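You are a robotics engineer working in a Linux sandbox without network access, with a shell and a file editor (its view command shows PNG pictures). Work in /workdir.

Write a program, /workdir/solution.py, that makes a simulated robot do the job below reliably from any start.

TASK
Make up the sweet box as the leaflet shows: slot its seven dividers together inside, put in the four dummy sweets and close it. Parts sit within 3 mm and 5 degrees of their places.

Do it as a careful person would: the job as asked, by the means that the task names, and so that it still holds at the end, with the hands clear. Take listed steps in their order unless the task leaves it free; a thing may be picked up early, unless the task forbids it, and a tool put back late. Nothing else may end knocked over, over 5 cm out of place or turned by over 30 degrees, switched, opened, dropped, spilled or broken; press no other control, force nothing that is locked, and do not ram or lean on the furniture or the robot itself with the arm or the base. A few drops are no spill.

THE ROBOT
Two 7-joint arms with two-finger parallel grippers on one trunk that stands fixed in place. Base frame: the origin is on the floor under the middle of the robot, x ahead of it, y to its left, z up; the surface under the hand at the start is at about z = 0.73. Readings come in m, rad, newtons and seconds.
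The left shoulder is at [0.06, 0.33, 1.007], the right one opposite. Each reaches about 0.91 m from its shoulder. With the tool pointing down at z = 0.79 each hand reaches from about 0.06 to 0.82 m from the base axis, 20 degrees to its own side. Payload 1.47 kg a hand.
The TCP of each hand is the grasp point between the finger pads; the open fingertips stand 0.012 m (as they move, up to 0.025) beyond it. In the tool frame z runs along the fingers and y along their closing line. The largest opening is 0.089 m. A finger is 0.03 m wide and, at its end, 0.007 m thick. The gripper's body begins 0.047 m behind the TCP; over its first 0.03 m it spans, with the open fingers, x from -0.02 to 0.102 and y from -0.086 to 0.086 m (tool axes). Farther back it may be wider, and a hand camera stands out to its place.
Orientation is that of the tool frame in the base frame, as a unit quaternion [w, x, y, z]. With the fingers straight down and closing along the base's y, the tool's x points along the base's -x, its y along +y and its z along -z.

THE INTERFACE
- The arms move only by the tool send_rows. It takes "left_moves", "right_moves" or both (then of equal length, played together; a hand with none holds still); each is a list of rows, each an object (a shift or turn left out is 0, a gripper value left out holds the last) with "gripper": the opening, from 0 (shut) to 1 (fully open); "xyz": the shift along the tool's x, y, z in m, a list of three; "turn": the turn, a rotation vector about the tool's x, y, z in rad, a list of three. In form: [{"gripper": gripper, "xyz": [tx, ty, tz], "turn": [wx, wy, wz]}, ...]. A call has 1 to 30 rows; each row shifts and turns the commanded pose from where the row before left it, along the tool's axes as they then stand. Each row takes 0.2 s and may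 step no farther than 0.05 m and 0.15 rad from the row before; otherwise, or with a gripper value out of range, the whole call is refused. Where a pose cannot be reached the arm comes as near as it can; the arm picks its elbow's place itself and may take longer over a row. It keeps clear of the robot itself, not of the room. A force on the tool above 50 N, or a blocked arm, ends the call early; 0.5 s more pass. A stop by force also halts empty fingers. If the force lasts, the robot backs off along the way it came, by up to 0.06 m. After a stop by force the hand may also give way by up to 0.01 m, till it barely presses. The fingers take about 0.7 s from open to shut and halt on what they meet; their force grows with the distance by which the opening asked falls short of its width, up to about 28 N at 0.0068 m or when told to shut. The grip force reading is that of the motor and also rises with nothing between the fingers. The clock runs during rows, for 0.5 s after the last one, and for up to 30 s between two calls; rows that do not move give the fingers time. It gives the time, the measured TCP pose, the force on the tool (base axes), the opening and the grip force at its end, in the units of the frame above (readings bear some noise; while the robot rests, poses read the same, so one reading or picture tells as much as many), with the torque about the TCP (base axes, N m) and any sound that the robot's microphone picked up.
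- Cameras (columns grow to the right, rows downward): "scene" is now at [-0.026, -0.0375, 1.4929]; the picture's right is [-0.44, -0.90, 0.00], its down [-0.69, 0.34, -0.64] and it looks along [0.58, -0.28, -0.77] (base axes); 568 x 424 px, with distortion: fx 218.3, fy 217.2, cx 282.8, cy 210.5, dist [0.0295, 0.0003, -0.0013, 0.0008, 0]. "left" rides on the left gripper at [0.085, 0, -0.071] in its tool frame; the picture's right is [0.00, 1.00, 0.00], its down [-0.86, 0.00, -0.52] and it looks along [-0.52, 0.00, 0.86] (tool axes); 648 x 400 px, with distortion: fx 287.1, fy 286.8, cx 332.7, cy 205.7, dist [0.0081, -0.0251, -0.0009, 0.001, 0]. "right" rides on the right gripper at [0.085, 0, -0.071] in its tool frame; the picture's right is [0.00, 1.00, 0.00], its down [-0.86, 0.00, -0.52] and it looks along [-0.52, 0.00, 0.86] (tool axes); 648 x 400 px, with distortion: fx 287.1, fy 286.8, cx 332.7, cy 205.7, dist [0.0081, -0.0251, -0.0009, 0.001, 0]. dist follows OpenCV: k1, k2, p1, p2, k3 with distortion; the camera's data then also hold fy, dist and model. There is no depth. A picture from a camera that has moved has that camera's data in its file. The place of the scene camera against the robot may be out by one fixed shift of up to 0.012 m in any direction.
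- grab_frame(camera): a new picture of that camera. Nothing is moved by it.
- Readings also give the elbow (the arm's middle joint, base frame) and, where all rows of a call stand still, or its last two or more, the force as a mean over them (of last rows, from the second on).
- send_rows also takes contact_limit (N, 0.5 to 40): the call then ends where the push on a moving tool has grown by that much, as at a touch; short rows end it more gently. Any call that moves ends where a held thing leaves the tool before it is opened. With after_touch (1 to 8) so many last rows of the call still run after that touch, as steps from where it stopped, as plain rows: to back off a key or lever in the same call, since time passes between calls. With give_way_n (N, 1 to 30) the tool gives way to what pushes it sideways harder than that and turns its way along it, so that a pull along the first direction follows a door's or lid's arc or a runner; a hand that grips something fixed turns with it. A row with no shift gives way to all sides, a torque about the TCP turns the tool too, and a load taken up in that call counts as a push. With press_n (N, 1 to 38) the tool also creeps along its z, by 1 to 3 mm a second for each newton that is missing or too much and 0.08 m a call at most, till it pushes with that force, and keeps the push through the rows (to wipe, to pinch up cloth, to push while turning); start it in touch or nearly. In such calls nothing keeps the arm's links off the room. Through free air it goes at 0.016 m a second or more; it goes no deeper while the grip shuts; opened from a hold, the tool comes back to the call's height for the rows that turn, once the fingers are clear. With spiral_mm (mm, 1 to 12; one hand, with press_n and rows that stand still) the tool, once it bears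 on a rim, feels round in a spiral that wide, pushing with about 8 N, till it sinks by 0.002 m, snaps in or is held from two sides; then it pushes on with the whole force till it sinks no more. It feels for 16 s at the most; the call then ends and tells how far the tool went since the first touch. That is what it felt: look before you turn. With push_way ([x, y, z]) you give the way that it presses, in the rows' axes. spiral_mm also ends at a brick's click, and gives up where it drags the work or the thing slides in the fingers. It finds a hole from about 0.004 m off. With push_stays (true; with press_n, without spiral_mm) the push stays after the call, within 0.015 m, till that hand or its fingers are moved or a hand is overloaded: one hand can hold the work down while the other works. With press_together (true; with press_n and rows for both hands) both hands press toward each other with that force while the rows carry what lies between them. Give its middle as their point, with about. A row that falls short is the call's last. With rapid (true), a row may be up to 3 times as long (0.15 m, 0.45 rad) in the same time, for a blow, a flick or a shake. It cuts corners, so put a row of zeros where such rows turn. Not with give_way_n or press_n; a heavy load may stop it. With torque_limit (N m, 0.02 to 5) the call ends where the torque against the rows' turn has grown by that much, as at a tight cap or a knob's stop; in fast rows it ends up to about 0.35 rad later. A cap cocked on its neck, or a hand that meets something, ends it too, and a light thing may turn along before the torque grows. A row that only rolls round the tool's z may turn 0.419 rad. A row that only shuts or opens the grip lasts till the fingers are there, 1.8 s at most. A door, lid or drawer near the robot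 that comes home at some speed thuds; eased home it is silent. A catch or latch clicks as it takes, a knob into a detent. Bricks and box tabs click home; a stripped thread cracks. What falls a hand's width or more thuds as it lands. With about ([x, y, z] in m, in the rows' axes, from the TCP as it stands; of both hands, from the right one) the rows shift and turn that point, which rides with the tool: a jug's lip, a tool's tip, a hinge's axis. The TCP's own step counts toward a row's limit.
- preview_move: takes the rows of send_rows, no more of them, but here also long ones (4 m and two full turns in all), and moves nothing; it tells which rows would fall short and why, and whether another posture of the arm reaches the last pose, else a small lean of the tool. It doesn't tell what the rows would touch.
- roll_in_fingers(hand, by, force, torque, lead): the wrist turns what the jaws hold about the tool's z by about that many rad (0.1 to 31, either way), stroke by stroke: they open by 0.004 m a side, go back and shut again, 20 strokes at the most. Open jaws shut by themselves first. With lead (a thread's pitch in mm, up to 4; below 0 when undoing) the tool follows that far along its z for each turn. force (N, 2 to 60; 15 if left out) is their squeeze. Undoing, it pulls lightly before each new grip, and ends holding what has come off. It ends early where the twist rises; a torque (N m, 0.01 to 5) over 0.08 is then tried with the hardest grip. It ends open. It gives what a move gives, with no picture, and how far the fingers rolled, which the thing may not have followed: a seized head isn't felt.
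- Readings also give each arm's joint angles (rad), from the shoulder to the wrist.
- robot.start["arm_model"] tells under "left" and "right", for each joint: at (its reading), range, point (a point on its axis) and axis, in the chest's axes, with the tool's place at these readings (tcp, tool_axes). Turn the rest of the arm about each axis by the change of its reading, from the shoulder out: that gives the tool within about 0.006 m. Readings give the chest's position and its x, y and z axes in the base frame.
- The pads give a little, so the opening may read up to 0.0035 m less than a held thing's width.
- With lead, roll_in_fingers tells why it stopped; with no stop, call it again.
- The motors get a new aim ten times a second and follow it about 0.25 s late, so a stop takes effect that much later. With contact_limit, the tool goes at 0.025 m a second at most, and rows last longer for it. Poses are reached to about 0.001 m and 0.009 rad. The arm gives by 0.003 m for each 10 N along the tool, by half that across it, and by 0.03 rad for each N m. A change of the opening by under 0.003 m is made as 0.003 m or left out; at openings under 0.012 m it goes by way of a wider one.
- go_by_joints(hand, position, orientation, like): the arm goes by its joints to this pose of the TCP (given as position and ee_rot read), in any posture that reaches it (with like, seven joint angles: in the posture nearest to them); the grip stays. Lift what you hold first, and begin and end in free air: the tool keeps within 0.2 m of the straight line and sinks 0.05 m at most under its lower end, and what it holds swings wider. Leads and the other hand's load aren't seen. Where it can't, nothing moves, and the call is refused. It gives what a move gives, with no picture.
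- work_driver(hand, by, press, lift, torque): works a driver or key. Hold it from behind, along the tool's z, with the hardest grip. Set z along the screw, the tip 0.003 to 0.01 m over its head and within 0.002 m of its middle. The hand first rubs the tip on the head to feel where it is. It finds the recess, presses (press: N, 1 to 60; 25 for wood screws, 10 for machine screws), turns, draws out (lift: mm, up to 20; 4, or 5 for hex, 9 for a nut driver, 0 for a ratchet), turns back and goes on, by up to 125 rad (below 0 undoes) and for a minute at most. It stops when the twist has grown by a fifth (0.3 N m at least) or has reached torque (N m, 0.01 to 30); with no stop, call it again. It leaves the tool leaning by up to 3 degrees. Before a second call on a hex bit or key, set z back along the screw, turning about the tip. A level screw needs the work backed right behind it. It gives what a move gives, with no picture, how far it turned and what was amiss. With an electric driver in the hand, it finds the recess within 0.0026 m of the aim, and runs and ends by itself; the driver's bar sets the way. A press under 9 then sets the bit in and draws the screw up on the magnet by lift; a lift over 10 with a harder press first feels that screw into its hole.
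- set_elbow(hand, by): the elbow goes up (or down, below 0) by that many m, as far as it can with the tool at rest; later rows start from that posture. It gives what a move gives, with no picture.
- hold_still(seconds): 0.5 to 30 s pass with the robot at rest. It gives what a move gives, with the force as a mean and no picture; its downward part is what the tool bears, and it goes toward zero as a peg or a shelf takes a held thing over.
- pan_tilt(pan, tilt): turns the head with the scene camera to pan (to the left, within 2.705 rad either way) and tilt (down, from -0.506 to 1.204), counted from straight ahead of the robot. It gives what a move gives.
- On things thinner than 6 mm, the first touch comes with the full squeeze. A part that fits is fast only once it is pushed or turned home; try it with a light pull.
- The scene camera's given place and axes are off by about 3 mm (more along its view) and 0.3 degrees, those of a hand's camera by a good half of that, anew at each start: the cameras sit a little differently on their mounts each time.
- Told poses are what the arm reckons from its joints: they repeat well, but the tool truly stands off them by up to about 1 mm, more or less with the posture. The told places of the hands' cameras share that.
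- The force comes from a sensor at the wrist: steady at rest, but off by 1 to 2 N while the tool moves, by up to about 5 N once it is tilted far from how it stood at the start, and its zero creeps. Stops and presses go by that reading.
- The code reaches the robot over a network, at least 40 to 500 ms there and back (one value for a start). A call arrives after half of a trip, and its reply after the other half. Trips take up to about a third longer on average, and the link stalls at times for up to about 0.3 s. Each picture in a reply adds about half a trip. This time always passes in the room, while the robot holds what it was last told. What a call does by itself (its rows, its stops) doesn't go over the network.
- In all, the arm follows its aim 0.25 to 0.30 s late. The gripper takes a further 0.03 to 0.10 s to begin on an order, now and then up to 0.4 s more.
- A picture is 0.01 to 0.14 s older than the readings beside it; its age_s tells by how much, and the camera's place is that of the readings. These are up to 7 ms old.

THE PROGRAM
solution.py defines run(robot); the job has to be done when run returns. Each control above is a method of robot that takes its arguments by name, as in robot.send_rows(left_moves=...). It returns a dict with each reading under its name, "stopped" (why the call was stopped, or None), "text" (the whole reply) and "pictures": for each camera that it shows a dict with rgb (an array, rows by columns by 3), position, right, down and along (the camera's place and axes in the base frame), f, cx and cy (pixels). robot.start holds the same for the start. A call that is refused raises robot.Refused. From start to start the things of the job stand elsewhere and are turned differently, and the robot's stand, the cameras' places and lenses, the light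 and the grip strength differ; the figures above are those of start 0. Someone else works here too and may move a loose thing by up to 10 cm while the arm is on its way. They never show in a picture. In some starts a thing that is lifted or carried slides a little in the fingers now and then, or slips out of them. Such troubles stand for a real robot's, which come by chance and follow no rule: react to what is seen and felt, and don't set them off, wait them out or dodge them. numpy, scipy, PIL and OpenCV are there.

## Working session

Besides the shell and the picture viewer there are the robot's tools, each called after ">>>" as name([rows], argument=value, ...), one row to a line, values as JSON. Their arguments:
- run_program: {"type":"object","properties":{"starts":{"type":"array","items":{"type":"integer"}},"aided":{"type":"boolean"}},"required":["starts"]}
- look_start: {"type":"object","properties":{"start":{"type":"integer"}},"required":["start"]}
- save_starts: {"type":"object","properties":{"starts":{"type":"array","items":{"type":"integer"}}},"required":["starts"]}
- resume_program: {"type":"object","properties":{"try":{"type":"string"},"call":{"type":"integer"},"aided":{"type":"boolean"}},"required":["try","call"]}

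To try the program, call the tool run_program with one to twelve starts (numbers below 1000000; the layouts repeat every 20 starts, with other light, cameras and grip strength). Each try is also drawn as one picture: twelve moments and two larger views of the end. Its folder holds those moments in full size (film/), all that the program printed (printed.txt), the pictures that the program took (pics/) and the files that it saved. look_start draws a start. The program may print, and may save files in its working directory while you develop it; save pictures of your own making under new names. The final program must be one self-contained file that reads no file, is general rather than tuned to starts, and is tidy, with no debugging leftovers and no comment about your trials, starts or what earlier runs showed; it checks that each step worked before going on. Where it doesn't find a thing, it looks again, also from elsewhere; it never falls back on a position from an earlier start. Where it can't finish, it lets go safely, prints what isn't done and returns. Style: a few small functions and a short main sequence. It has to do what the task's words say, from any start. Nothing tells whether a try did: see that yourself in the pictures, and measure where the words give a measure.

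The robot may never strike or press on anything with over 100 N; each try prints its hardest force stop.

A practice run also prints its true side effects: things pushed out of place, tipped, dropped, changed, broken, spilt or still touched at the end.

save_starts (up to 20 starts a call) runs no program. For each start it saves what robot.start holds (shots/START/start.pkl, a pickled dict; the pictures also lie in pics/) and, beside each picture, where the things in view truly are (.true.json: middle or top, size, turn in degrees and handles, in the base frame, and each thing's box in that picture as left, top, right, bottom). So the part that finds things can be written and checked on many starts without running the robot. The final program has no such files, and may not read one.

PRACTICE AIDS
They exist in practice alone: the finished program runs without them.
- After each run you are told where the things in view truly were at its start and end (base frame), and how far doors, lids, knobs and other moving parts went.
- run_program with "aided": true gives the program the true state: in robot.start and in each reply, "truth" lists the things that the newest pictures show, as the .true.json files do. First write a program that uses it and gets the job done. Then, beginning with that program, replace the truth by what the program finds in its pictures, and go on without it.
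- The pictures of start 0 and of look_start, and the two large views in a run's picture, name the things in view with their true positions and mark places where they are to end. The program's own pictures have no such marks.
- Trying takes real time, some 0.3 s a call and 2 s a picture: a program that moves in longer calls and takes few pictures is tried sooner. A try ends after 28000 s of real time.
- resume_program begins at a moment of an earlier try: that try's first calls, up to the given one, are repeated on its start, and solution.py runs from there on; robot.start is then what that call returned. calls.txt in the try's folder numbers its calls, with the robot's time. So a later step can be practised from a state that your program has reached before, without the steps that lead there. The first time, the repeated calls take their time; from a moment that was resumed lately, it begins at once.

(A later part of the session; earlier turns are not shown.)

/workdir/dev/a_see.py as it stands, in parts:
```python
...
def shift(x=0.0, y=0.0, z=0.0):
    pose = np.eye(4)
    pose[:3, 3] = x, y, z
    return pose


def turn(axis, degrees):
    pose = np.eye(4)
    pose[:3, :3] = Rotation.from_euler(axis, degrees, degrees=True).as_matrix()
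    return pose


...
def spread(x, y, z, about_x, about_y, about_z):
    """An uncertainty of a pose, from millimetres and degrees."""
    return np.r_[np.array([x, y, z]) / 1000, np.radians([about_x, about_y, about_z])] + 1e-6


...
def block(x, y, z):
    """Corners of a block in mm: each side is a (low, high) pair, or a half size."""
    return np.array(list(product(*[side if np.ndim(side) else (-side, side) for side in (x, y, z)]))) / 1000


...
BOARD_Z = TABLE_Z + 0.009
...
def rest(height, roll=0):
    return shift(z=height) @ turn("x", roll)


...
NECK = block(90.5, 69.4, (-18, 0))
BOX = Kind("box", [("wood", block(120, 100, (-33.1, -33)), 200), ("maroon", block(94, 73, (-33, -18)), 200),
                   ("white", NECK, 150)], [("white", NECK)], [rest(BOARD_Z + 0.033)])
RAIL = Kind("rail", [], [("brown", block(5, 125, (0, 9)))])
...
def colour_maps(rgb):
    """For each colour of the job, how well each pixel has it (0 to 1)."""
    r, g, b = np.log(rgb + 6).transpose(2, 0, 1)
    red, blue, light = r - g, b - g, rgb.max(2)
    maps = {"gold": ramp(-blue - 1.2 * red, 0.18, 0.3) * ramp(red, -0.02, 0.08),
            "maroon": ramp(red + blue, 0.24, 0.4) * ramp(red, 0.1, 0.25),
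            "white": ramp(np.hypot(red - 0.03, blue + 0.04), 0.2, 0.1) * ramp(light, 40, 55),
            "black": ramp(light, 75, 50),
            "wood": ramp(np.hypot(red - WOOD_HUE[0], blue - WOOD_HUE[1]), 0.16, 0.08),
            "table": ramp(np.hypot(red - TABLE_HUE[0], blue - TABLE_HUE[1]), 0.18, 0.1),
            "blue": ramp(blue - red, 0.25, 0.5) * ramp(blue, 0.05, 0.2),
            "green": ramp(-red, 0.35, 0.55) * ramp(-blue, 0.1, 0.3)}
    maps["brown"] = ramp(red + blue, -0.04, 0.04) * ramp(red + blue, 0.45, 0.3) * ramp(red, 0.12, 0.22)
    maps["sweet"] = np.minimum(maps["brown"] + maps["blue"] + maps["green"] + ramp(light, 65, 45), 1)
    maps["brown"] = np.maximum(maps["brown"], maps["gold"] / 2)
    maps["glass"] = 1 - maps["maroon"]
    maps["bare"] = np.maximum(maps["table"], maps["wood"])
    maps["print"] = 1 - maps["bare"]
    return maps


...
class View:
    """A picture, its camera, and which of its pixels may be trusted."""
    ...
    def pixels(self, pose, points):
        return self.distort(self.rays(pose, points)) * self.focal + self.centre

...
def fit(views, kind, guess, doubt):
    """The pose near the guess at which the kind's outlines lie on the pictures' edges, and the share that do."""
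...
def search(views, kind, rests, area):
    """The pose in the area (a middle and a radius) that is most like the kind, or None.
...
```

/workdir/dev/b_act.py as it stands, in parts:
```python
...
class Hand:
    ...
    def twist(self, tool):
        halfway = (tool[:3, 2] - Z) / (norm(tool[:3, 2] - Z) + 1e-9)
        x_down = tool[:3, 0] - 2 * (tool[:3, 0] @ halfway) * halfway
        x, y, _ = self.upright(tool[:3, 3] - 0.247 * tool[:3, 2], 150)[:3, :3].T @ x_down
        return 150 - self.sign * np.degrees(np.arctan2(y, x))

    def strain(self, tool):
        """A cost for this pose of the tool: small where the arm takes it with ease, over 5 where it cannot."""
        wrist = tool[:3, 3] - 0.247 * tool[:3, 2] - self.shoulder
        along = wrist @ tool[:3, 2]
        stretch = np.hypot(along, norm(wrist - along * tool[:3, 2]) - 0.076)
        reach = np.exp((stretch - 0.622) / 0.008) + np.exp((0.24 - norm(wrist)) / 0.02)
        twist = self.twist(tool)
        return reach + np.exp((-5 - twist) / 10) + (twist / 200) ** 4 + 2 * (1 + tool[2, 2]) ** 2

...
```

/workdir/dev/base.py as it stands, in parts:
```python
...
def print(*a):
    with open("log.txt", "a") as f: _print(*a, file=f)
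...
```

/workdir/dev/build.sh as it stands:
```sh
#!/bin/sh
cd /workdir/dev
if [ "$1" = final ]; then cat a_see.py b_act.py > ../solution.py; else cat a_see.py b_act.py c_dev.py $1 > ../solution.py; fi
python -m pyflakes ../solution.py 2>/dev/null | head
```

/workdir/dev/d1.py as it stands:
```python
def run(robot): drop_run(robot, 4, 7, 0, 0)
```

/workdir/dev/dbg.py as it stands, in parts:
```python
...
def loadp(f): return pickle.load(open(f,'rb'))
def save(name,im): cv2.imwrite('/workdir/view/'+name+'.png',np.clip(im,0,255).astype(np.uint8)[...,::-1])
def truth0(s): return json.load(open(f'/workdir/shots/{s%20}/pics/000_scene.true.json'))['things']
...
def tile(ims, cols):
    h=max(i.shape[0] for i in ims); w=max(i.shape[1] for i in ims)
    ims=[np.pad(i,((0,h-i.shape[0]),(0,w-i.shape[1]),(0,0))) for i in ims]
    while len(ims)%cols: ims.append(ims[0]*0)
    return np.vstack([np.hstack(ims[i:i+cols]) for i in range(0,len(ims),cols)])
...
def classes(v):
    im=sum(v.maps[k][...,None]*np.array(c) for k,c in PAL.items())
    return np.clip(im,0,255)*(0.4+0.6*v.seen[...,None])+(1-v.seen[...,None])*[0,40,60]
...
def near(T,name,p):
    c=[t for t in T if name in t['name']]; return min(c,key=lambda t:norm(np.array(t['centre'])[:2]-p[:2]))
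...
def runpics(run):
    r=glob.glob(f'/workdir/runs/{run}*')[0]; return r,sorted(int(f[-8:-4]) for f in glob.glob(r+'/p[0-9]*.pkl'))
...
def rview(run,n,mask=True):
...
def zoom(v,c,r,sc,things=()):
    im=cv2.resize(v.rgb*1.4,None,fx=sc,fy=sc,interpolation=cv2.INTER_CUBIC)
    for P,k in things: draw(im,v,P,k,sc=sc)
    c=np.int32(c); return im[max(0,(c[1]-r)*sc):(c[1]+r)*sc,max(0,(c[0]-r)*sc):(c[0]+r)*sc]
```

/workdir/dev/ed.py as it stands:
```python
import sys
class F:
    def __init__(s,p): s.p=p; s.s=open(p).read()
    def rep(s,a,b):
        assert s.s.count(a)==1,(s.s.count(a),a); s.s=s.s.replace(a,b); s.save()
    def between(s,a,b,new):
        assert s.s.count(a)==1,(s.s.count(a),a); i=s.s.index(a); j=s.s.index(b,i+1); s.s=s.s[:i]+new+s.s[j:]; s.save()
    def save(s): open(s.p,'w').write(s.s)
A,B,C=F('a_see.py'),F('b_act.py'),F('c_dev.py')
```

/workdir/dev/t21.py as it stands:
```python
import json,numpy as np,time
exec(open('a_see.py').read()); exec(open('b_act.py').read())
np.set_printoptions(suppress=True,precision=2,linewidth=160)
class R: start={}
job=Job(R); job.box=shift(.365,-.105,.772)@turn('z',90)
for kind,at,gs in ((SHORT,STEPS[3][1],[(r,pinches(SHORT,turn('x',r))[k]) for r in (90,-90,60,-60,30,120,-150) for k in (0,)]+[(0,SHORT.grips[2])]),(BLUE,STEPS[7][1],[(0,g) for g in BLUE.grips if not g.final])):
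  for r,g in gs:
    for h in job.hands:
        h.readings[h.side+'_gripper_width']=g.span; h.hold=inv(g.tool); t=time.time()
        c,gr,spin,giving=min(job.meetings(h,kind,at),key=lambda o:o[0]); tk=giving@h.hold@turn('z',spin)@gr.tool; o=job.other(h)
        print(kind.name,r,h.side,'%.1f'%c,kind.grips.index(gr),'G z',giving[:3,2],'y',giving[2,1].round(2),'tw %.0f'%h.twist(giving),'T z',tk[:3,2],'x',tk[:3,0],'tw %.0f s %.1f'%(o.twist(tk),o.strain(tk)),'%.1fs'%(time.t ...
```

```bash
cd /workdir/dev; python - <<'E'
from ed import *
B.rep("""        twist = self.twist(tool)
        return reach + np.exp((-5 - twist) / 10) + (twist / 200) ** 4 + 2 * (1 + tool[2, 2]) ** 2""","""        twist, lean = self.twist(tool), 1 + tool[2, 2]
        return reach + np.exp((30 * lean - 5 - twist) / 10) + (twist / 200) ** 4 + 2 * lean ** 2""")
E
python t21.py | cut -c1-150; ./build.sh
```

```text
short divider 90 left 4.6 0 G z [-0.  0. -1.] y 0.0 tw 194 T z [ 0.34  0.94 -0.  ] x [-0.88  0.32 -0.34] tw 25 s 3.0 0.0s
short divider 90 right 3.3 0 G z [ 0. -0. -1.] y 0.0 tw 69 T z [-0.34 -0.94 -0.  ] x [ 0.88 -0.32 -0.34] tw 181 s 2.7 0.0s
short divider -90 left 3.6 0 G z [-0. -0. -1.] y -0.0 tw 59 T z [-0.34  0.94 -0.  ] x [ 0.88  0.32 -0.34] tw 195 s 2.9 0.0s
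short divider -90 right 6.7 1 G z [ 0.42  0.31 -0.85] y 0.15 tw 177 T z [ 0.76 -0.63  0.15] x [-0.32 -0.56 -0.76] tw 34 s 3.7 0.0s
short divider 60 left 2.0 1 G z [-0.09 -0.51 -0.85] y 0.52 tw 187 T z [ 0.26  0.45 -0.85] x [-0.96 -0.01 -0.29] tw 38 s 0.1 0.0s
short divider 60 right 2.2 1 G z [ 0.09  0.51 -0.85] y 0.52 tw 49 T z [-0.26 -0.45 -0.85] x [ 0.96  0.01 -0.29] tw 201 s 1.1 0.0s
short divider -60 left 2.5 1 G z [ 0.09 -0.51 -0.85] y -0.52 tw 33 T z [-0.26  0.45 -0.85] x [ 0.96 -0.01 -0.29] tw 214 s 1.3 0.0s
short divider -60 right 2.3 1 G z [-0.09  0.51 -0.85] y -0.52 tw 200 T z [ 0.26 -0.45 -0.85] x [-0.96  0.01 -0.29] tw 22 s 0.2 0.0s
short divider 30 left 3.5 1 G z [ 0.05 -0.34 -0.94] y 0.35 tw 212 T z [ 0.26  0.23 -0.94] x [-0.91 -0.27 -0.32] tw 31 s 0.0 0.0s
short divider 30 right 3.7 1 G z [-0.05  0.34 -0.94] y 0.35 tw 30 T z [-0.26 -0.23 -0.94] x [ 0.91  0.27 -0.32] tw 221 s 1.5 0.0s
short divider 120 left 2.3 0 G z [-0.37 -0.78 -0.51] y 0.86 tw 162 T z [ 0.21  0.83 -0.51] x [-0.97  0.14 -0.17] tw 29 s 0.6 0.0s
short divider 120 right 2.1 0 G z [ 0.09  0.86 -0.51] y 0.86 tw 31 T z [ 0.09 -0.86 -0.51] x [-0.96 -0.2   0.17] tw 23 s 0.8 0.0s
short divider -150 left 2.7 0 G z [-0.08 -0.95 -0.29] y -0.65 tw 44 T z [-0.08  0.95 -0.29] x [-0.63  0.18  0.76] tw 65 s 1.0 0.0s
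short divider -150 right 3.2 0 G z [ 0.08  0.95 -0.29] y -0.65 tw 157 T z [ 0.08 -0.95 -0.29] x [ 0.63 -0.18  0.76] tw 134 s 1.2 0.0s
short divider 0 left 4.1 0 G z [ 0. -1.  0.] y 0.0 tw 89 T z [ 0.  1. -0.] x [0. 0. 1.] tw 107 s 2.1 0.0s
short divider 0 right 4.1 0 G z [0. 1. 0.] y 0.0 tw 107 T z [ 0. -1. -0.] x [-0. -0.  1.] tw 89 s 2.0 0.0s
blue sweet 0 left 4.1 0 G z [-0.34 -0.94  0.  ] y 0.0 tw 71 T z [ 0.34  0.94 -0.  ] x [-0.81  0.3   0.5 ] tw 74 s 2.0 1.4s
blue sweet 0 right 4.1 0 G z [0. 1. 0.] y 0.71 tw 62 T z [ 0. -1. -0.] x [-0.26 -0.    0.97] tw 74 s 2.0 1.4s
blue sweet 0 left 3.1 0 G z [-0.34 -0.93 -0.13] y 0.0 tw 71 T z [ 0.34  0.93 -0.13] x [-0.79  0.36  0.5 ] tw 75 s 1.6 1.4s
blue sweet 0 right 3.1 0 G z [ 0.    0.99 -0.13] y 0.0 tw 107 T z [ 0.   -0.99 -0.13] x [-0.26 -0.13  0.96] tw 74 s 1.5 1.4s
blue sweet 0 left 4.6 0 G z [-0.22 -0.98  0.  ] y 1.0 tw 167 T z [ 0.46  0.89 -0.  ] x [-0.86  0.45  0.26] tw 72 s 2.1 1.4s
blue sweet 0 right 4.3 1 G z [ 0.22  0.97 -0.13] y 0.99 tw 34 T z [-0.45 -0.88 -0.13] x [-0.09 -0.1   0.99] tw 63 s 1.5 1.4s
blue sweet 0 left 2.3 0 G z [-0.33 -0.91 -0.26] y 0.0 tw 72 T z [ 0.33  0.91 -0.26] x [-0.88  0.39  0.25] tw 61 s 1.1 1.4s
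blue sweet 0 right 2.3 0 G z [ 0.    0.97 -0.26] y 0.0 tw 108 T z [ 0.   -0.97 -0.26] x [-0.5  -0.22  0.84] tw 60 s 1.1 1.4s
blue sweet 0 left 4.1 0 G z [-0.16 -0.97 -0.18] y 0.71 tw 215 T z [ 0.5   0.85 -0.18] x [-0.86  0.51 -0.02] tw 63 s 1.4 1.3s
blue sweet 0 right 4.6 3 G z [ 0.11  0.96 -0.27] y 0.96 tw 26 T z [-0.53 -0.8  -0.27] x [-0.27 -0.15  0.95] tw 53 s 1.1 1.3s
blue sweet 0 left 3.1 0 G z [ 0.23 -0.84 -0.5 ] y 0.71 tw 238 T z [ 0.71  0.49 -0.5 ] x [-0.66  0.24 -0.71] tw 55 s 0.5 1.3s
blue sweet 0 right 3.9 0 G z [-0.24  0.66 -0.71] y 0.0 tw 275 T z [ 0.24 -0.66 -0.71] x [-0.69 -0.63  0.35] tw 65 s 0.2 1.4s
blue sweet 0 left 1.8 2 G z [ 0.   -0.79 -0.61] y 0.0 tw 98 T z [ 0.    0.79 -0.61] x [0.   0.61 0.79] tw 114 s 0.4 1.4s
blue sweet 0 right 1.8 2 G z [ 0.    0.79 -0.61] y 0.0 tw 114 T z [ 0.   -0.79 -0.61] x [-0.   -0.61  0.79] tw 98 s 0.4 1.4s
```

>>> run_program(starts=[7,26,38,19], aided=true)

```text
start 7: the program ran to its end; ended at 627 s after 478 calls; force stops 0; side effects: none; picture: runs/032_start7/film.png
truly, at the start (base frame, m): long divider middle [0.428, 0.08, 0.751], turned -90.0 degrees; long divider middle [0.536, 0.08, 0.751], turned -90.0 degrees; long divider middle [0.608, 0.08, 0.751], turned -90.0 degrees; short divider middle [0.392, 0.08, 0.751], turned -90.0 degrees; short divider middle [0.464, 0.08, 0.751], turned -90.0 degrees; short divider middle [0.5, 0.08, 0.751], turned -90.0 degrees; short divider middle [0.572, 0.08, 0.751], turned -90.0 degrees; green dummy sweet middle [0.625, -0.043, 0.753], turned -107.0 degrees; blue dummy sweet middle [0.609, -0.351, 0.753], turned -94.0 degrees; green dummy sweet middle [0.695, 0.109, 0.744], turned -105.0 degrees; blue dummy sweet middle [0.634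, -0.096, 0.753], turned -85.0 degrees; window lid middle [0.507, -0.47, 0.758], turned 10.0 degrees; sweet box middle [0.465, -0.155, 0.755], turned -90.0 degrees; divider board middle [0.5, -0.155, 0.739], turned -90.0 degrees; sweet box leaflet middle [0.807, -0.184, 0.863], turned -92.0 degrees
truly, at the end (base frame, m): long divider middle [0.43, -0.156, 0.754], turned -90.0 degrees; long divider middle [0.464, -0.155, 0.754], turned -90.0 degrees; long divider middle [0.498, -0.155, 0.754], turned -90.0 degrees; short divider middle [0.464, -0.105, 0.754], turned -180.0 degrees; short divider middle [0.465, -0.207, 0.754], turned -180.0 degrees; short divider middle [0.464, -0.139, 0.754], turned -180.0 degrees; short divider middle [0.465, -0.173, 0.754], turned -180.0 degrees; green dummy sweet middle [0.48, -0.19, 0.756], turned -75.0 degrees; blue dummy sweet middle [0.447, -0.19, 0.756], turned -42.0 degrees; green dummy sweet middle [0.446, -0.122, 0.756], turned 171.0 degrees; blue dummy sweet middle [0.48, -0.122, 0.756], turned -62.0 degrees; window lid middle [0.465, -0.156, 0.773], turned 90.0 degrees; sweet box middle [0.464, -0.156, 0.755], turned -90.0 degrees; divider board middle [0.499, -0.155, 0.739], turned -90.0 degrees

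start 26: the program ran to its end; ended at 565 s after 409 calls; force stops 0; side effects: none; picture: runs/032_start26/film.png
truly, at the start (base frame, m): long divider middle [0.428, 0.13, 0.751], turned -90.0 degrees; long divider middle [0.536, 0.13, 0.751], turned -90.0 degrees; long divider middle [0.608, 0.13, 0.751], turned -90.0 degrees; short divider middle [0.392, 0.13, 0.751], turned -90.0 degrees; short divider middle [0.464, 0.13, 0.751], turned -90.0 degrees; short divider middle [0.5, 0.13, 0.751], turned -90.0 degrees; short divider middle [0.572, 0.13, 0.751], turned -90.0 degrees; green dummy sweet middle [0.6, -0.015, 0.753], turned 90.0 degrees; blue dummy sweet middle [0.625, -0.251, 0.753], turned -118.0 degrees; green dummy sweet middle [0.6, -0.135, 0.753], turned 90.0 degrees; blue dummy sweet middle [0.631, -0.092, 0.753], turned 164.0 degrees; window lid middle [0.43, -0.361, 0.758], turned 21.0 degrees; sweet box middle [0.465, -0.105, 0.755], turned -90.0 degrees; divider board middle [0.5, -0.105, 0.739], turned -90.0 degrees; sweet box leaflet middle [0.762, -0.037, 0.863], turned -91.0 degrees
truly, at the end (base frame, m): long divider middle [0.431, -0.103, 0.754], turned -90.0 degrees; long divider middle [0.465, -0.103, 0.754], turned -90.0 degrees; long divider middle [0.499, -0.103, 0.754], turned -90.0 degrees; short divider middle [0.465, -0.053, 0.754], turned -180.0 degrees; short divider middle [0.465, -0.154, 0.754], turned -180.0 degrees; short divider middle [0.465, -0.087, 0.754], turned -180.0 degrees; short divider middle [0.465, -0.121, 0.754], turned -180.0 degrees; green dummy sweet middle [0.446, -0.07, 0.756], turned 109.0 degrees; blue dummy sweet middle [0.48, -0.07, 0.756], turned -65.0 degrees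; green dummy sweet middle [0.481, -0.138, 0.756], turned 118.0 degrees; blue dummy sweet middle [0.447, -0.14, 0.756], turned -168.0 degrees; window lid middle [0.464, -0.103, 0.773], turned 90.0 degrees; sweet box middle [0.464, -0.104, 0.755], turned -90.0 degrees

start 38: the program ran to its end; ended at 746 s after 506 calls; force stops 0; side effects: none; picture: runs/032_start38/film.png
truly, at the start (base frame, m): long divider middle [0.378, 0.03, 0.751], turned -90.0 degrees; long divider middle [0.486, 0.03, 0.751], turned -90.0 degrees; long divider middle [0.558, 0.03, 0.751], turned -90.0 degrees; short divider middle [0.342, 0.03, 0.751], turned -90.0 degrees; short divider middle [0.414, 0.03, 0.751], turned -90.0 degrees; short divider middle [0.45, 0.03, 0.751], turned -90.0 degrees; short divider middle [0.522, 0.03, 0.751], turned -90.0 degrees; green dummy sweet middle [0.574, -0.093, 0.753], turned 125.0 degrees; blue dummy sweet middle [0.552, -0.396, 0.753], turned -172.0 degrees; green dummy sweet middle [0.577, -0.243, 0.753], turned -121.0 degrees; blue dummy sweet middle [0.567, -0.322, 0.753], turned 129.0 degrees; window lid middle [0.428, -0.497, 0.758], turned 93.0 degrees; sweet box middle [0.415, -0.205, 0.755], turned -90.0 degrees; divider board middle [0.45, -0.205, 0.739], turned -90.0 degrees
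truly, at the end (base frame, m): long divider middle [0.38, -0.205, 0.754], turned -90.0 degrees; long divider middle [0.414, -0.205, 0.754], turned -90.0 degrees; long divider middle [0.448, -0.205, 0.754], turned -90.0 degrees; short divider middle [0.414, -0.154, 0.754], turned 0.0 degrees; short divider middle [0.415, -0.256, 0.754], turned 0.0 degrees; short divider middle [0.414, -0.188, 0.754], turned 0.0 degrees; short divider middle [0.414, -0.221, 0.754], turned 0.0 degrees; green dummy sweet middle [0.431, -0.238, 0.756], turned 152.0 degrees; blue dummy sweet middle [0.396, -0.236, 0.756], turned 27.0 degrees; green dummy sweet middle [0.397, -0.17, 0.756], turned -71.0 degrees; blue dummy sweet middle [0.43, -0.17, 0.756], turned 173.0 degrees; window lid middle [0.414, -0.204, 0.773], turned 90.0 degrees; sweet box middle [0.414, -0.204, 0.755], turned -90.0 degrees; divider board middle [0.45, -0.205, 0.739], turned -90.0 degrees
314 mishap insert stopped in row 3 (right hand): the held thing left the tool; the comma

start 19: the program ran to its end; ended at 711 s after 477 calls; force stops 0; side effects: none; picture: runs/032_start19/film.png
truly, at the start (base frame, m): long divider middle [0.328, 0.18, 0.751], turned -90.0 degrees; long divider middle [0.436, 0.18, 0.751], turned -90.0 degrees; long divider middle [0.508, 0.18, 0.751], turned -90.0 degrees; short divider middle [0.292, 0.18, 0.751], turned -90.0 degrees; short divider middle [0.364, 0.18, 0.751], turned -90.0 degrees; short divider middle [0.4, 0.18, 0.751], turned -90.0 degrees; short divider middle [0.472, 0.18, 0.751], turned -90.0 degrees; green dummy sweet middle [0.603, 0.26, 0.744], turned -63.0 degrees; blue dummy sweet middle [0.537, -0.019, 0.753], turned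 90.0 degrees; green dummy sweet middle [0.527, -0.214, 0.753], turned -21.0 degrees; blue dummy sweet middle [0.485, -0.044, 0.753], turned 23.0 degrees; window lid middle [0.362, -0.357, 0.758], turned -26.0 degrees; sweet box middle [0.365, -0.055, 0.755], turned -90.0 degrees; divider board middle [0.4, -0.055, 0.739], turned -90.0 degrees; sweet box leaflet middle [0.709, -0.018, 0.863], turned -100.0 degrees
truly, at the end (base frame, m): long divider middle [0.329, -0.055, 0.754], turned -90.0 degrees; long divider middle [0.363, -0.055, 0.754], turned -90.0 degrees; long divider middle [0.397, -0.055, 0.754], turned -90.0 degrees; short divider middle [0.362, -0.004, 0.754], turned -180.0 degrees; short divider middle [0.363, -0.106, 0.754], turned -180.0 degrees; short divider middle [0.363, -0.038, 0.754], turned -180.0 degrees; short divider middle [0.363, -0.072, 0.754], turned -180.0 degrees; green dummy sweet middle [0.344, -0.021, 0.756], turned 134.0 degrees; blue dummy sweet middle [0.345, -0.09, 0.756], turned 72.0 degrees; green dummy sweet middle [0.379, -0.089, 0.756], turned 10.0 degrees; blue dummy sweet middle [0.379, -0.021, 0.756], turned 15.0 degrees; window lid middle [0.362, -0.055, 0.773], turned -90.0 degrees
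```

```bash
cd /workdir/dev; python summ.py 032; ls ../runs/032_start7 | grep -v pkl; for s in 7 26 38 19; do grep -n 'put_in' ../runs/032_start$s/log.txt | awk '{print $1,$3}' | cut -d: -f2 | tr '\n' ';'; echo; done; sed -n '255,270p' ../runs/032_start7/calls.txt | cut -c1-150
```

```text
032_start19  | L:L -1 p-1 | L:L -1 p-0 | L:L -0 p-0 | S:L 8 p-0 | S:L 9 p0 | S:L 8 p-1 | S:L 7 p-0 | B:L 5(-0.7,0.5) | B:L 6(-0.9,0.) | G:R 5(-0.3,0.3) | G:LH 4(-0.2,-0.6) | L:R -1(0.1,0.6) END calls 477 cpu 30.336363507
032_start26  | L:L -0 p-0 | L:L -0 p-0 | L:L -0 p-0 | S:L 7 p-0 | S:L 9 p-0 | S:L 7 p-1 | S:L 8 p0 | B:R 4(-0.8,2.5) | B:R 5(-0.2,0.1) | G:R 4(-0.8,0.) | G:R 5(-0.2,0.1) | L:R -1(0.4,-0.3) END calls 409 cpu 26.886961183
032_start38  | L:R -0 p-0 | L:R -0 p-0 | L:R 2 p-0 | S:R 10 7 p-0 | S:R 8 p-0 | S:R 9 p-0 | S:R 8 p0 | B:R {314   ! STOP stopped in row 3 (right hand): the held thing left the to} <314 insert stopped in row 3 (right hand): the held thing left th> | B:RH 5(0.1,-2.4) | B:R 1(-0.5,0.2) | G:R 3(-0.6,0.3) | G:R 5(-0.6,0.1) | L:R -1(-0.2,-0.7) END calls 506 cpu 31.558630770
032_start7  | L:L -0 p0 | L:L -0 p-0 | L:L -0 p-1 | S:L 8 p-0 | S:L 7 p-0 | S:L 8 p-0 | S:L 7 p-1 | B:R 6(-0.6,-0.2) | B:R 5(-0.6,-0.1) | G:R 4(-0.1,0.3) | G:LH 5(-0.4,-0.3) | L:R -1(0.4,-1.) END calls 478 cpu 28.584879903
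calls.txt
film
film.png
log.txt
pics
printed.txt
solution.py
trace.jsonl
18 long;66 long;97 long;126 short;161 short;192 short;228 short;259 blue;328 blue;355 green;381 green;443 lid;
18 long;62 long;93 long;122 short;155 short;188 short;219 short;248 blue;289 blue;316 green;343 green;372 lid;
18 long;66 long;101 long;137 short;183 short;219 short;248 short;279 blue;320 blue;382 blue;415 green;442 green;471 lid;
18 long;64 long;93 long;126 short;155 short;191 short;222 short;253 blue;320 blue;352 green;380 green;437 lid;
255 322.7 s send_rows
256 323.8 s send_rows
257 325.2 s send_rows
258 326.1 s send_rows
259 326.2 s grab_frame
260 331.4 s send_rows
261 333.1 s send_rows
262 334.0 s go_by_joints
263 337.6 s send_rows
264 338.5 s send_rows
265 339.4 s send_rows
266 339.5 s grab_frame
267 342.3 s send_rows
268 343.2 s send_rows
269 344.1 s send_rows
270 344.2 s grab_frame
```

```bash
cd /workdir/dev; echo 'def run(robot): drop_run(robot, 7, 12, 2, 1, (0.3, 1))' > d1.py; cat d_drop.py d1.py > d.py; ./build.sh d.py
```

```text
(no output)
```

>>> resume_program(try="032_start26", call=248, aided=true)

```text
start 26: the program crashed; ended at 483 s after 75 calls; force stops 0; side effects: none; picture: runs/033_start26/film.png
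truly, at the start (base frame, m): long divider middle [0.428, 0.13, 0.751], turned -90.0 degrees; long divider middle [0.536, 0.13, 0.751], turned -90.0 degrees; long divider middle [0.608, 0.13, 0.751], turned -90.0 degrees; short divider middle [0.392, 0.13, 0.751], turned -90.0 degrees; short divider middle [0.464, 0.13, 0.751], turned -90.0 degrees; short divider middle [0.5, 0.13, 0.751], turned -90.0 degrees; short divider middle [0.572, 0.13, 0.751], turned -90.0 degrees; green dummy sweet middle [0.6, -0.015, 0.753], turned 90.0 degrees; blue dummy sweet middle [0.625, -0.251, 0.753], turned -118.0 degrees; green dummy sweet middle [0.6, -0.135, 0.753], turned 90.0 degrees; blue dummy sweet middle [0.631, -0.092, 0.753], turned 164.0 degrees; window lid middle [0.43, -0.361, 0.758], turned 21.0 degrees; sweet box middle [0.465, -0.105, 0.755], turned -90.0 degrees; divider board middle [0.5, -0.105, 0.739], turned -90.0 degrees; sweet box leaflet middle [0.762, -0.037, 0.863], turned -91.0 degrees
truly, at the end (base frame, m): long divider middle [0.431, -0.104, 0.754], turned -90.0 degrees; long divider middle [0.465, -0.103, 0.754], turned -90.0 degrees; long divider middle [0.499, -0.103, 0.754], turned -90.0 degrees; short divider middle [0.464, -0.053, 0.754], turned -180.0 degrees; short divider middle [0.465, -0.154, 0.754], turned -180.0 degrees; short divider middle [0.464, -0.087, 0.754], turned -180.0 degrees; short divider middle [0.464, -0.121, 0.754], turned -180.0 degrees; green dummy sweet middle [0.599, -0.015, 0.753], turned 90.0 degrees; blue dummy sweet middle [0.625, -0.251, 0.753], turned -117.0 degrees; green dummy sweet middle [0.6, -0.135, 0.753], turned 90.0 degrees; blue dummy sweet middle [0.631, -0.092, 0.753], turned 164.0 degrees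; window lid middle [0.43, -0.361, 0.758], turned 21.0 degrees; sweet box middle [0.464, -0.104, 0.755], turned -90.0 degrees
11 mishap overview the box and the leaflet are not in sight
18 mishap overview the box and the leaflet are not in sight
25 mishap overview the box and the leaflet are not in sight
32 mishap overview the box and the leaflet are not in sight
39 mishap overview the box and the leaflet are not in sight
46 mishap overview the box and the leaflet are not in sight
53 mishap overview the box and the leaflet are not in sight
60 mishap overview the box and the leaflet are not in sight
67 mishap overview the box and the leaflet are not in sight
74 mishap overview the box and the leaflet are not in sight
Given up: the box and the leaflet are not in sight
Traceback (most recent call last):
  File "solution.py", line 1120, in run
    def run(robot): drop_run(robot, 7, 12, 2, 1, (0.3, 1))
                    ~~~~~~~~^^^^^^^^^^^^^^^^^^^^^^^^^^^^^^
  File "solution.py", line 1118, in drop_run
    if not job.persist(job.put_in, kind, at): log('GAVE UP'); break
           ~~~~~~~~~~~^^^^^^^^^^^^^^^^^^^^^^
  File "solution.py", line 996, in persist
    step(*arguments)
    ~~~~^^^^^^^^^^^^
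  File "solution.py", line 1065, in g
    try: r = f(self, *a)
             ~^^^^^^^^^^
  File "solution.py", line 961, in put_in
    self.take_stock(kind)
    ~~~~~~~~~~~~~~~^^^^^^
  File "solution.py", line 1065, in g
    try: r = f(self, *a)
             ~^^^^^^^^^^
  File "solution.py", line 780, in take_stock
    spots = [self.trouble] * (self.mishaps > 0) + [self.box[:2, 3] + spot for spot in LOOKOUTS[sort]]
                                                   ~~~~~~~~^^^^^^^
TypeError: 'NoneType' object is not subscriptable
```

```bash
cd /workdir/dev; head -20 ../runs/033_start26/log.txt | cut -c1-200; python - <<'E'
from dbg import *
v,d=rview('033',5)
T=near(d['truth'],'sweet box',np.zeros(2)); P=shift(*T['centre'][:2],.772)@turn('z',90)
c=v.pixels(P,np.zeros((1,3)))[0]
im=zoom(v,c,60,5,[(P,BOX)]); cl=cv2.resize(classes(v),None,fx=5,fy=5,interpolation=0); c=np.int32(c)
save('m',np.hstack([im,cl[(c[1]-60)*5:(c[1]+60)*5,(c[0]-60)*5:(c[0]+60)*5]]))
E
```

```text
2 get_ready
2 overview
3   jump left [0.329 0.45  1.   ]
4   jump right [ 0.33 -0.45  1.  ]
5    fit sight box q0.13 [0.8838 0.0873 0.7719] [18. -0. -0.] d [-4.8  5.  -0.1] [-0.  -0.   4.3] err [419.8 191.3  -0.1] T yaw -90.0 tilt 0
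5    fit sight leaflet q0.54 [ 0.6656 -0.0394  0.7299] [-1.1  0.  -0. ] d [22.5 -8.6 -0.1] [-0.   0.   2.3] 
5    fit sight lid q0.90 [ 0.4282 -0.3607  0.7603] [-158.7   -0.1   -0.1] d [-0.5  3.6 -0.7] [-0.1 -0.1  1.9] err [-1.8  0.3 -0.2] T yaw 21.0 tilt 0
7    fit sight box q0.16 [0.0758 0.021  0.772 ] [-173.8   -0.    -0. ] d [ 4.2 -0.3 -0. ] [-0. -0. -4.] err [-388.2  125.    -0. ] T yaw -90.0 tilt 0
7    fit sight leaflet q0.56 [ 0.6658 -0.0394  0.7299] [-1.  0. -0.] d [23.5 -9.3 -0.1] [-0.   0.   2.6] 
9    fit sight box q0.05 [0.0888 0.0037 0.772 ] [-170.8   -0.     0. ] d [ 3.8  0.1 -0. ] [ 0.  -0.   1.1] err [-375.2  107.7   -0. ] T yaw -90.0 tilt 0
9    fit sight leaflet q0.58 [ 0.6674 -0.0401  0.7299] [-1.1  0.  -0. ] d [ 23.5 -12.   -0.1] [-0.   0.   1.9] 
11    fit sight box q0.06 [0.0823 0.0002 0.772 ] [-75.3  -0.    0. ] d [-1.7  7.5  0. ] [ 0.  -0.   1.6] err [-381.7  104.2    0. ] T yaw -90.0 tilt 0
11    fit sight leaflet q0.57 [ 0.6648 -0.0392  0.73  ] [-0.9  0.  -0. ] d [23.3 -9.7  0. ] [-0.   0.   2.3] 
11 MISHAP in overview the box and the leaflet are not in sight
11 free_hands
11 overview
12    fit sight box q0.06 [0.0726 0.0372 0.772 ] [-163.7   -0.    -0. ] d [ 4.3 -0.2 -0. ] [-0.  -0.  -1.4] err [-391.4  141.2   -0. ] T yaw -90.0 tilt 0
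12    fit sight leaflet q0.52 [ 0.6646 -0.039   0.73  ] [-1.  0. -0.] d [ 23.4 -10.1   0. ] [-0.   0.   2.2] 
14    fit sight box q0.21 [0.0755 0.0192 0.772 ] [179.7  -0.    0. ] d [12.3  0.8 -0. ] [ 0.  -0.   3.8] err [-388.5  123.2   -0. ] T yaw -90.0 tilt 0
14    fit sight leaflet q0.54 [ 0.6657 -0.0395  0.73  ] [-1.  0. -0.] d [30.2 -1.   0. ] [-0.   0.   4.5] 
```

View /workdir/view/m.png

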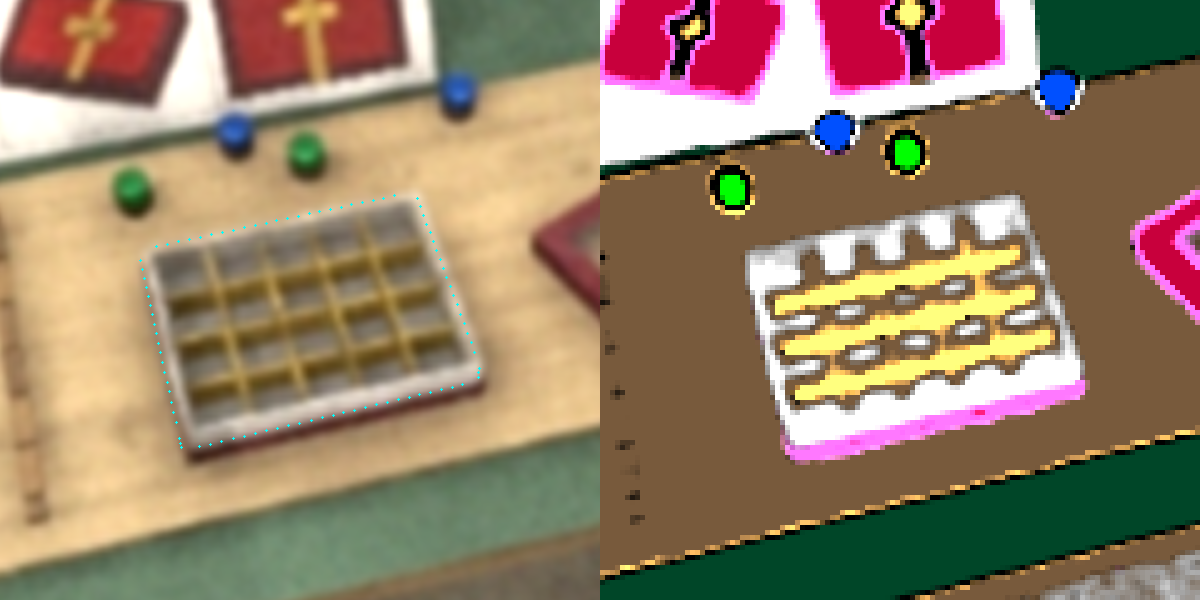

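```bash
cd /workdir/dev; python - <<'E'
from ed import *
A.rep("""                   ("white", NECK, 150)], [("white", NECK)], [rest(BOARD_Z + 0.033)])""","""                   ("white", NECK, 150), ("lining", block(86, 65, (-0.01, 0.01)), 100)],
           [("white", NECK)], [rest(BOARD_Z + 0.033)])""")
A.rep("""    maps["glass"] = 1 - maps["maroon"]
""","""    maps["glass"] = 1 - maps["maroon"]
    maps["lining"] = np.maximum(maps["white"], maps["gold"])
""")
E
cat > t22.py <<'E'
from dbg import *
import sys
print([(c,len(p),norm(n,axis=1).sum().round(4)) for c,p,n in BOX.patches])
def test(name,pic,T):
    v=View(pic); P,s=search([v],BOX,BOX.rests[:1],((0.55,-0.05),0.35)); P,q=fit([v],BOX,P,spread(10,10,1,.2,.2,5))
    e=norm(P[:2,3]-T['centre'][:2])*1e3
    print(name,'%.0f/%.2f/%.0f'%(s*1e3,q,e),'BAD' if e>15 or q<.75 else '',end=' | ')
for f in sorted(glob.glob('/workdir/shots/*/start.pkl')):
    s=loadp(f); k=int(f.split('/')[-2]); test(k,s['pictures']['scene'],[t for t in truth0(k) if t['name']=='sweet box'][0])
print()
for run in ('033','032_start38','021_start3','021_start4','021_start11','021_start10'):
    r,ns=runpics(run)
    for n in ns[:40 if run=='033' else None]:
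        d=loadp(f'{r}/p{n:04d}.pkl')
        if d['pic']['rgb'].shape[1]<600 and (run!='033' or n<12):
            T=[t for t in d['truth'] if t['name']=='sweet box']
            if T: test(n,d['pic'],T[0])
    print()
E
python t22.py
```

```text
[('wood', 144, np.float64(0.0692)), ('maroon', 124, np.float64(0.0402)), ('white', 95, np.float64(0.0391)), ('lining', 100, np.float64(0.0447))]
0 29/1.00/8  | 1 30/1.00/5  | 10 31/0.98/9  | 11 30/1.00/9  | 12 31/0.99/6  | 13 31/0.99/11  | 14 29/1.00/3  | 15 29/0.89/2  | 16 30/1.00/10  | 17 28/1.00/10  | 18 29/1.00/12  | 19 33/1.00/11  | 2 32/1.00/11  | 20 31/1.00/13  | 21 30/1.00/13  | 22 31/1.00/5  | 23 30/1.00/6  | 24 33/1.00/10  | 25 29/1.00/5  | 26 29/0.99/3  | 27 28/1.00/8  | 28 31/1.00/7  | 29 26/0.97/6  | 3 32/1.00/5  | 30 31/1.00/11  | 31 30/1.00/1  | 32 32/1.00/4  | 33 29/0.98/10  | 34 29/1.00/9  | 35 30/1.00/7  | 36 33/1.00/13  | 37 27/1.00/9  | 38 31/1.00/5  | 39 33/1.00/8  | 4 33/0.99/6  | 5 32/1.00/9  | 6 29/0.99/11  | 7 26/0.98/8  | 8 29/1.00/12  | 9 27/0.94/5  | 
5 16/1.00/3  | 7 15/0.97/3  | 9 16/1.00/4  | 11 17/0.99/3  | 
3 31/1.00/5  | 320 18/1.00/4  | 
48 32/1.00/6  | 112 25/0.74/5 BAD | 173 23/0.71/6 BAD | 215 23/0.69/6 BAD | 283 22/0.89/6  | 372 17/0.83/5  | 419 18/0.72/5 BAD | 
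48 27/0.81/6  | 89 28/0.79/7  | 151 19/0.67/6 BAD | 220 20/0.70/6 BAD | 590 20/0.74/7 BAD | 695 18/0.88/6  | 824 18/0.17/167 BAD | 
48 30/0.99/9  | 112 24/0.74/7 BAD | 210 24/1.00/8  | 272 21/1.00/9  | 372 20/0.74/9 BAD | 419 16/0.76/8  | 485 15/0.34/172 BAD | 
5 31/1.00/8  | 48 25/0.81/9  | 55 27/0.94/8  | 77 27/0.94/8  | 138 27/0.97/8  | 145 28/0.98/8  | 198 22/0.67/9 BAD | 205 23/0.91/8  | 234 22/0.92/8  | 261 22/0.92/8  | 290 22/0.93/8  | 317 20/0.93/8  | 345 21/0.93/8  | 372 20/0.93/7  | 409 22/0.92/8  | 501 18/0.99/8  | 508 21/1.00/8  | 563 13/0.33/163 BAD | 570 18/1.00/7  | 598 19/1.00/7  | 624 20/0.99/8  | 652 19/0.99/8  | 683 19/0.99/8  | 722 20/0.99/8  | 753 20/0.99/8  | 779 21/0.99/8  | 802 21/0.98/8  | 
```

```bash
cd /workdir/dev; ./build.sh d.py
```

```text
(no output)
```

>>> resume_program(try="032_start26", call=248, aided=true)

```text
start 26: the program ran to its end; ended at 971 s after 381 calls; force stops 0; side effects: none; picture: runs/034_start26/film.png
truly, at the start (base frame, m): long divider middle [0.428, 0.13, 0.751], turned -90.0 degrees; long divider middle [0.536, 0.13, 0.751], turned -90.0 degrees; long divider middle [0.608, 0.13, 0.751], turned -90.0 degrees; short divider middle [0.392, 0.13, 0.751], turned -90.0 degrees; short divider middle [0.464, 0.13, 0.751], turned -90.0 degrees; short divider middle [0.5, 0.13, 0.751], turned -90.0 degrees; short divider middle [0.572, 0.13, 0.751], turned -90.0 degrees; green dummy sweet middle [0.6, -0.015, 0.753], turned 90.0 degrees; blue dummy sweet middle [0.625, -0.251, 0.753], turned -118.0 degrees; green dummy sweet middle [0.6, -0.135, 0.753], turned 90.0 degrees; blue dummy sweet middle [0.631, -0.092, 0.753], turned 164.0 degrees; window lid middle [0.43, -0.361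, 0.758], turned 21.0 degrees; sweet box middle [0.465, -0.105, 0.755], turned -90.0 degrees; divider board middle [0.5, -0.105, 0.739], turned -90.0 degrees; sweet box leaflet middle [0.762, -0.037, 0.863], turned -91.0 degrees
truly, at the end (base frame, m): long divider middle [0.431, -0.104, 0.754], turned -90.0 degrees; long divider middle [0.464, -0.104, 0.754], turned -90.0 degrees; long divider middle [0.499, -0.103, 0.754], turned -90.0 degrees; short divider middle [0.464, -0.053, 0.754], turned -179.0 degrees; short divider middle [0.465, -0.155, 0.754], turned -180.0 degrees; short divider middle [0.464, -0.087, 0.754], turned -180.0 degrees; short divider middle [0.465, -0.12, 0.754], turned -179.0 degrees; green dummy sweet middle [0.599, -0.015, 0.753], turned 90.0 degrees; blue dummy sweet middle [0.625, -0.251, 0.753], turned -117.0 degrees; green dummy sweet middle [0.6, -0.135, 0.753], turned 90.0 degrees; blue dummy sweet middle [0.484, -0.135, 0.755], turned -176.0 degrees; window lid middle [0.43, -0.361, 0.758], turned 21.0 degrees; sweet box middle [0.464, -0.104, 0.755], turned -90.0 degrees
47 mishap put_in dropped
71 mishap pick_up the blue sweet is not where it was
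95 mishap pick_up the blue sweet is not where it was
119 mishap pick_up the blue sweet is not where it was
143 mishap pick_up the blue sweet is not where it was
221 mishap pick_up the blue sweet is not where it was
304 mishap pick_up something is in the fingers' way
326 mishap pick_up the blue sweet is not where it was
353 mishap pick_up the blue sweet is not where it was
376 mishap pick_up the blue sweet is not where it was
Given up: the blue sweet is not where it was
```

```bash
cd /workdir/dev; python summ.py 034
```

```text
034_start26  | B:R
    47 DROP u0.66 [([20, -32, 755], -176.0, 88)] <47 put_in dropped> | B:R <71 pick_up the blue sweet is not where it was> | B:R <95 pick_up the blue sweet is not where it was> | B:R <119 pick_up the blue sweet is not where it was> | B:R <143 pick_up the blue sweet is not where it was> | B:R <221 pick_up the blue sweet is not where it was> | B:L <304 pick_up something is in the fingers' way> | B:R <326 pick_up the blue sweet is not where it was> | B:L <353 pick_up the blue sweet is not where it was> | B:R <376 pick_up the blue sweet is not where it was> GAVE UP END 381
```

```bash
cd /workdir/dev; grep -v 'fit sight\|jump\|measure_box' ../runs/034_start26/log.txt | awk '$1>=47 && $1<=145' | cut -c1-200 | head -70; python - <<'E'
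from dbg import *
r,ns=runpics('034'); print([n for n in ns if n>45][:20])
ims=[]
for n in [n for n in ns if n>52][:4]:
    v,d=rview('034',n); T=near(d['truth'],'blue',np.array([.484,-.135])); P=shift(*T['centre'])
    c=v.pixels(P,np.zeros((1,3)))[0]; ims.append(zoom(v,c,75,2))
save('m',tile(ims,4))
E
```

```text
47 DROP u0.66 [([20, -32, 755], -176.0, 88)]
47 MISHAP in put_in dropped
47 free_hands
52 overview
53 put_in blue sweet
53 take_stock blue sweet
53 look_over
66    fit look_over green sweet q0.98 [ 0.6005 -0.1347  0.752 ] [144.3   0.    0.1] d [-0.7 -0.2 -0.8] [ 0.1  0.  -0.5] err [ 0.5  0.3 -1. ] T yaw 90.0 tilt 0
66    fit survey blue sweet q0.50 [ 0.4851 -0.1405  0.7478] [150.1   0.3   0.8] d [ 3.  -3.1 -3.2] [ 0.8  0.3 -0.4] err [ 1.1 -5.5 -7.2] T yaw -176.0 tilt 88
66    fit survey blue sweet q0.60 [ 0.4848 -0.1383  0.76  ] [-2.4  4.6 86.4] d [-1.6  7.5  1.9] [-2.1 -0.5 -0.7] err [ 0.8 -3.3  5. ] T yaw -176.0 tilt 88
66   choose ('right', array([ 0.485, -0.138,  0.76 ]), array([-21.1,  79.1,  70.7]), 'grip', 11, 'crowd 12.6', 'twist 122 strain 0.14')
66 pick_up right
71    fit pick_up blue sweet q0.24 [ 0.4864 -0.137   0.758 ] [-20.7  79.1  71.2] d [ 2.2  1.2 -1.4] [ 0.2  0.1 -0. ] err [ 2.4 -2.   3. ] T yaw -176.0 tilt 88
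71 MISHAP in pick_up the blue sweet is not where it was
71 free_hands
76 overview
77 put_in blue sweet
77 take_stock blue sweet
77 look_over
90    fit look_over green sweet q0.97 [ 0.5999 -0.1344  0.7526] [144.5   0.4   0.3] d [ 0.7  0.2 -0.1] [0.3 0.4 0.2] err [-0.1  0.6 -0.4] T yaw 90.0 tilt 0
90    fit survey blue sweet q0.46 [ 0.4828 -0.1418  0.752 ] [-88.4  -0.6  -0.8] d [ 0.1 -1.2  1. ] [-0.8 -0.6  0.4] err [-1.2 -6.8 -3. ] T yaw -176.0 tilt 88
90    fit survey blue sweet q0.45 [ 0.4837 -0.1381  0.7599] [ 5.4  5.6 88. ] d [-4.2  5.2  1.7] [0.2 0.2 0. ] err [-0.3 -3.1  4.9] T yaw -176.0 tilt 88
90   choose ('right', array([ 0.484, -0.138,  0.76 ]), array([ 1.3, 65.5, 85.3]), 'grip', 11, 'crowd 12.5', 'twist 117 strain 0.13')
90 pick_up right
95    fit pick_up blue sweet q0.21 [ 0.484  -0.1374  0.7579] [ 1.4 65.5 85.7] d [ 1.9 -0.5 -0.8] [0.3 0.1 0. ] err [-0.  -2.4  2.9] T yaw -176.0 tilt 88
95 MISHAP in pick_up the blue sweet is not where it was
95 free_hands
100 overview
101 put_in blue sweet
101 take_stock blue sweet
101 look_over
114    fit look_over green sweet q0.99 [ 0.6005 -0.1346  0.7519] [144.9   0.2   0.1] d [-0.6 -0.2 -0.9] [0.1 0.2 0.4] err [ 0.5  0.4 -1.1] T yaw 90.0 tilt 0
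114    fit survey blue sweet q0.46 [ 0.4854 -0.1412  0.747 ] [152.5   0.2   0.3] d [ 3.5 -2.7 -4. ] [ 0.3  0.2 -0.5] err [ 1.4 -6.2 -8. ] T yaw -176.0 tilt 88
114    fit survey blue sweet q0.53 [ 0.4848 -0.1359  0.7537] [ 6.7  1.8 87. ] d [-3.8  1.3 -1.1] [-0.2 -1.5  0.3] err [ 0.8 -0.9 -1.3] T yaw -176.0 tilt 88
114   choose ('right', array([ 0.485, -0.136,  0.754]), array([-5.7, 76.5, 77.2]), 'grip', 11, 'crowd 12.4', 'twist 114 strain 0.11')
114 pick_up right
119    fit pick_up blue sweet q0.41 [ 0.4844 -0.1366  0.7545] [-5.5 76.5 77.3] d [-0.8 -0.3  0.7] [-0.1  0.   0. ] err [ 0.4 -1.6 -0.5] T yaw -176.0 tilt 88
119 MISHAP in pick_up the blue sweet is not where it was
119 free_hands
124 overview
125 put_in blue sweet
125 take_stock blue sweet
125 look_over
138    fit look_over green sweet q0.99 [ 0.6005 -0.1347  0.7519] [144.3  -0.1   0.1] d [-0.1  0.  -0.8] [ 0.1 -0.1 -0.6] err [ 0.5  0.3 -1.1] T yaw 90.0 tilt 0
138    fit survey blue sweet q0.41 [ 0.4849 -0.1417  0.7477] [157.2   0.2   1.1] d [ 2.8 -2.2 -3.3] [1.1 0.2 0.8] err [ 0.9 -6.7 -7.3] T yaw -176.0 tilt 88
138    fit survey blue sweet q0.47 [ 0.4838 -0.1389  0.7579] [ 3.7  5.  86.3] d [-4.4  4.4  2. ] [-0.7 -1.1  0.6] err [-0.2 -3.9  2.9] T yaw -176.0 tilt 88
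138   choose ('right', array([ 0.484, -0.139,  0.758]), array([-139.2,   83.8,  -53.1]), 'grip', 11, 'crowd 13.0', 'twist 113 strain 0.10')
138 pick_up right
143    fit pick_up blue sweet q0.27 [ 0.4857 -0.1386  0.7567] [-138.9   83.9  -53.1] d [ 1.   2.  -0.2] [-0.3  0.   0.1] err [ 1.7 -3.6  1.7] T yaw -176.0 tilt 88
143 MISHAP in pick_up the blue sweet is not where it was
143 free_hands
[46, 47, 53, 58, 62, 66, 71, 77, 82, 86, 90, 95, 101, 106, 110, 114, 119, 125, 130, 134]
```

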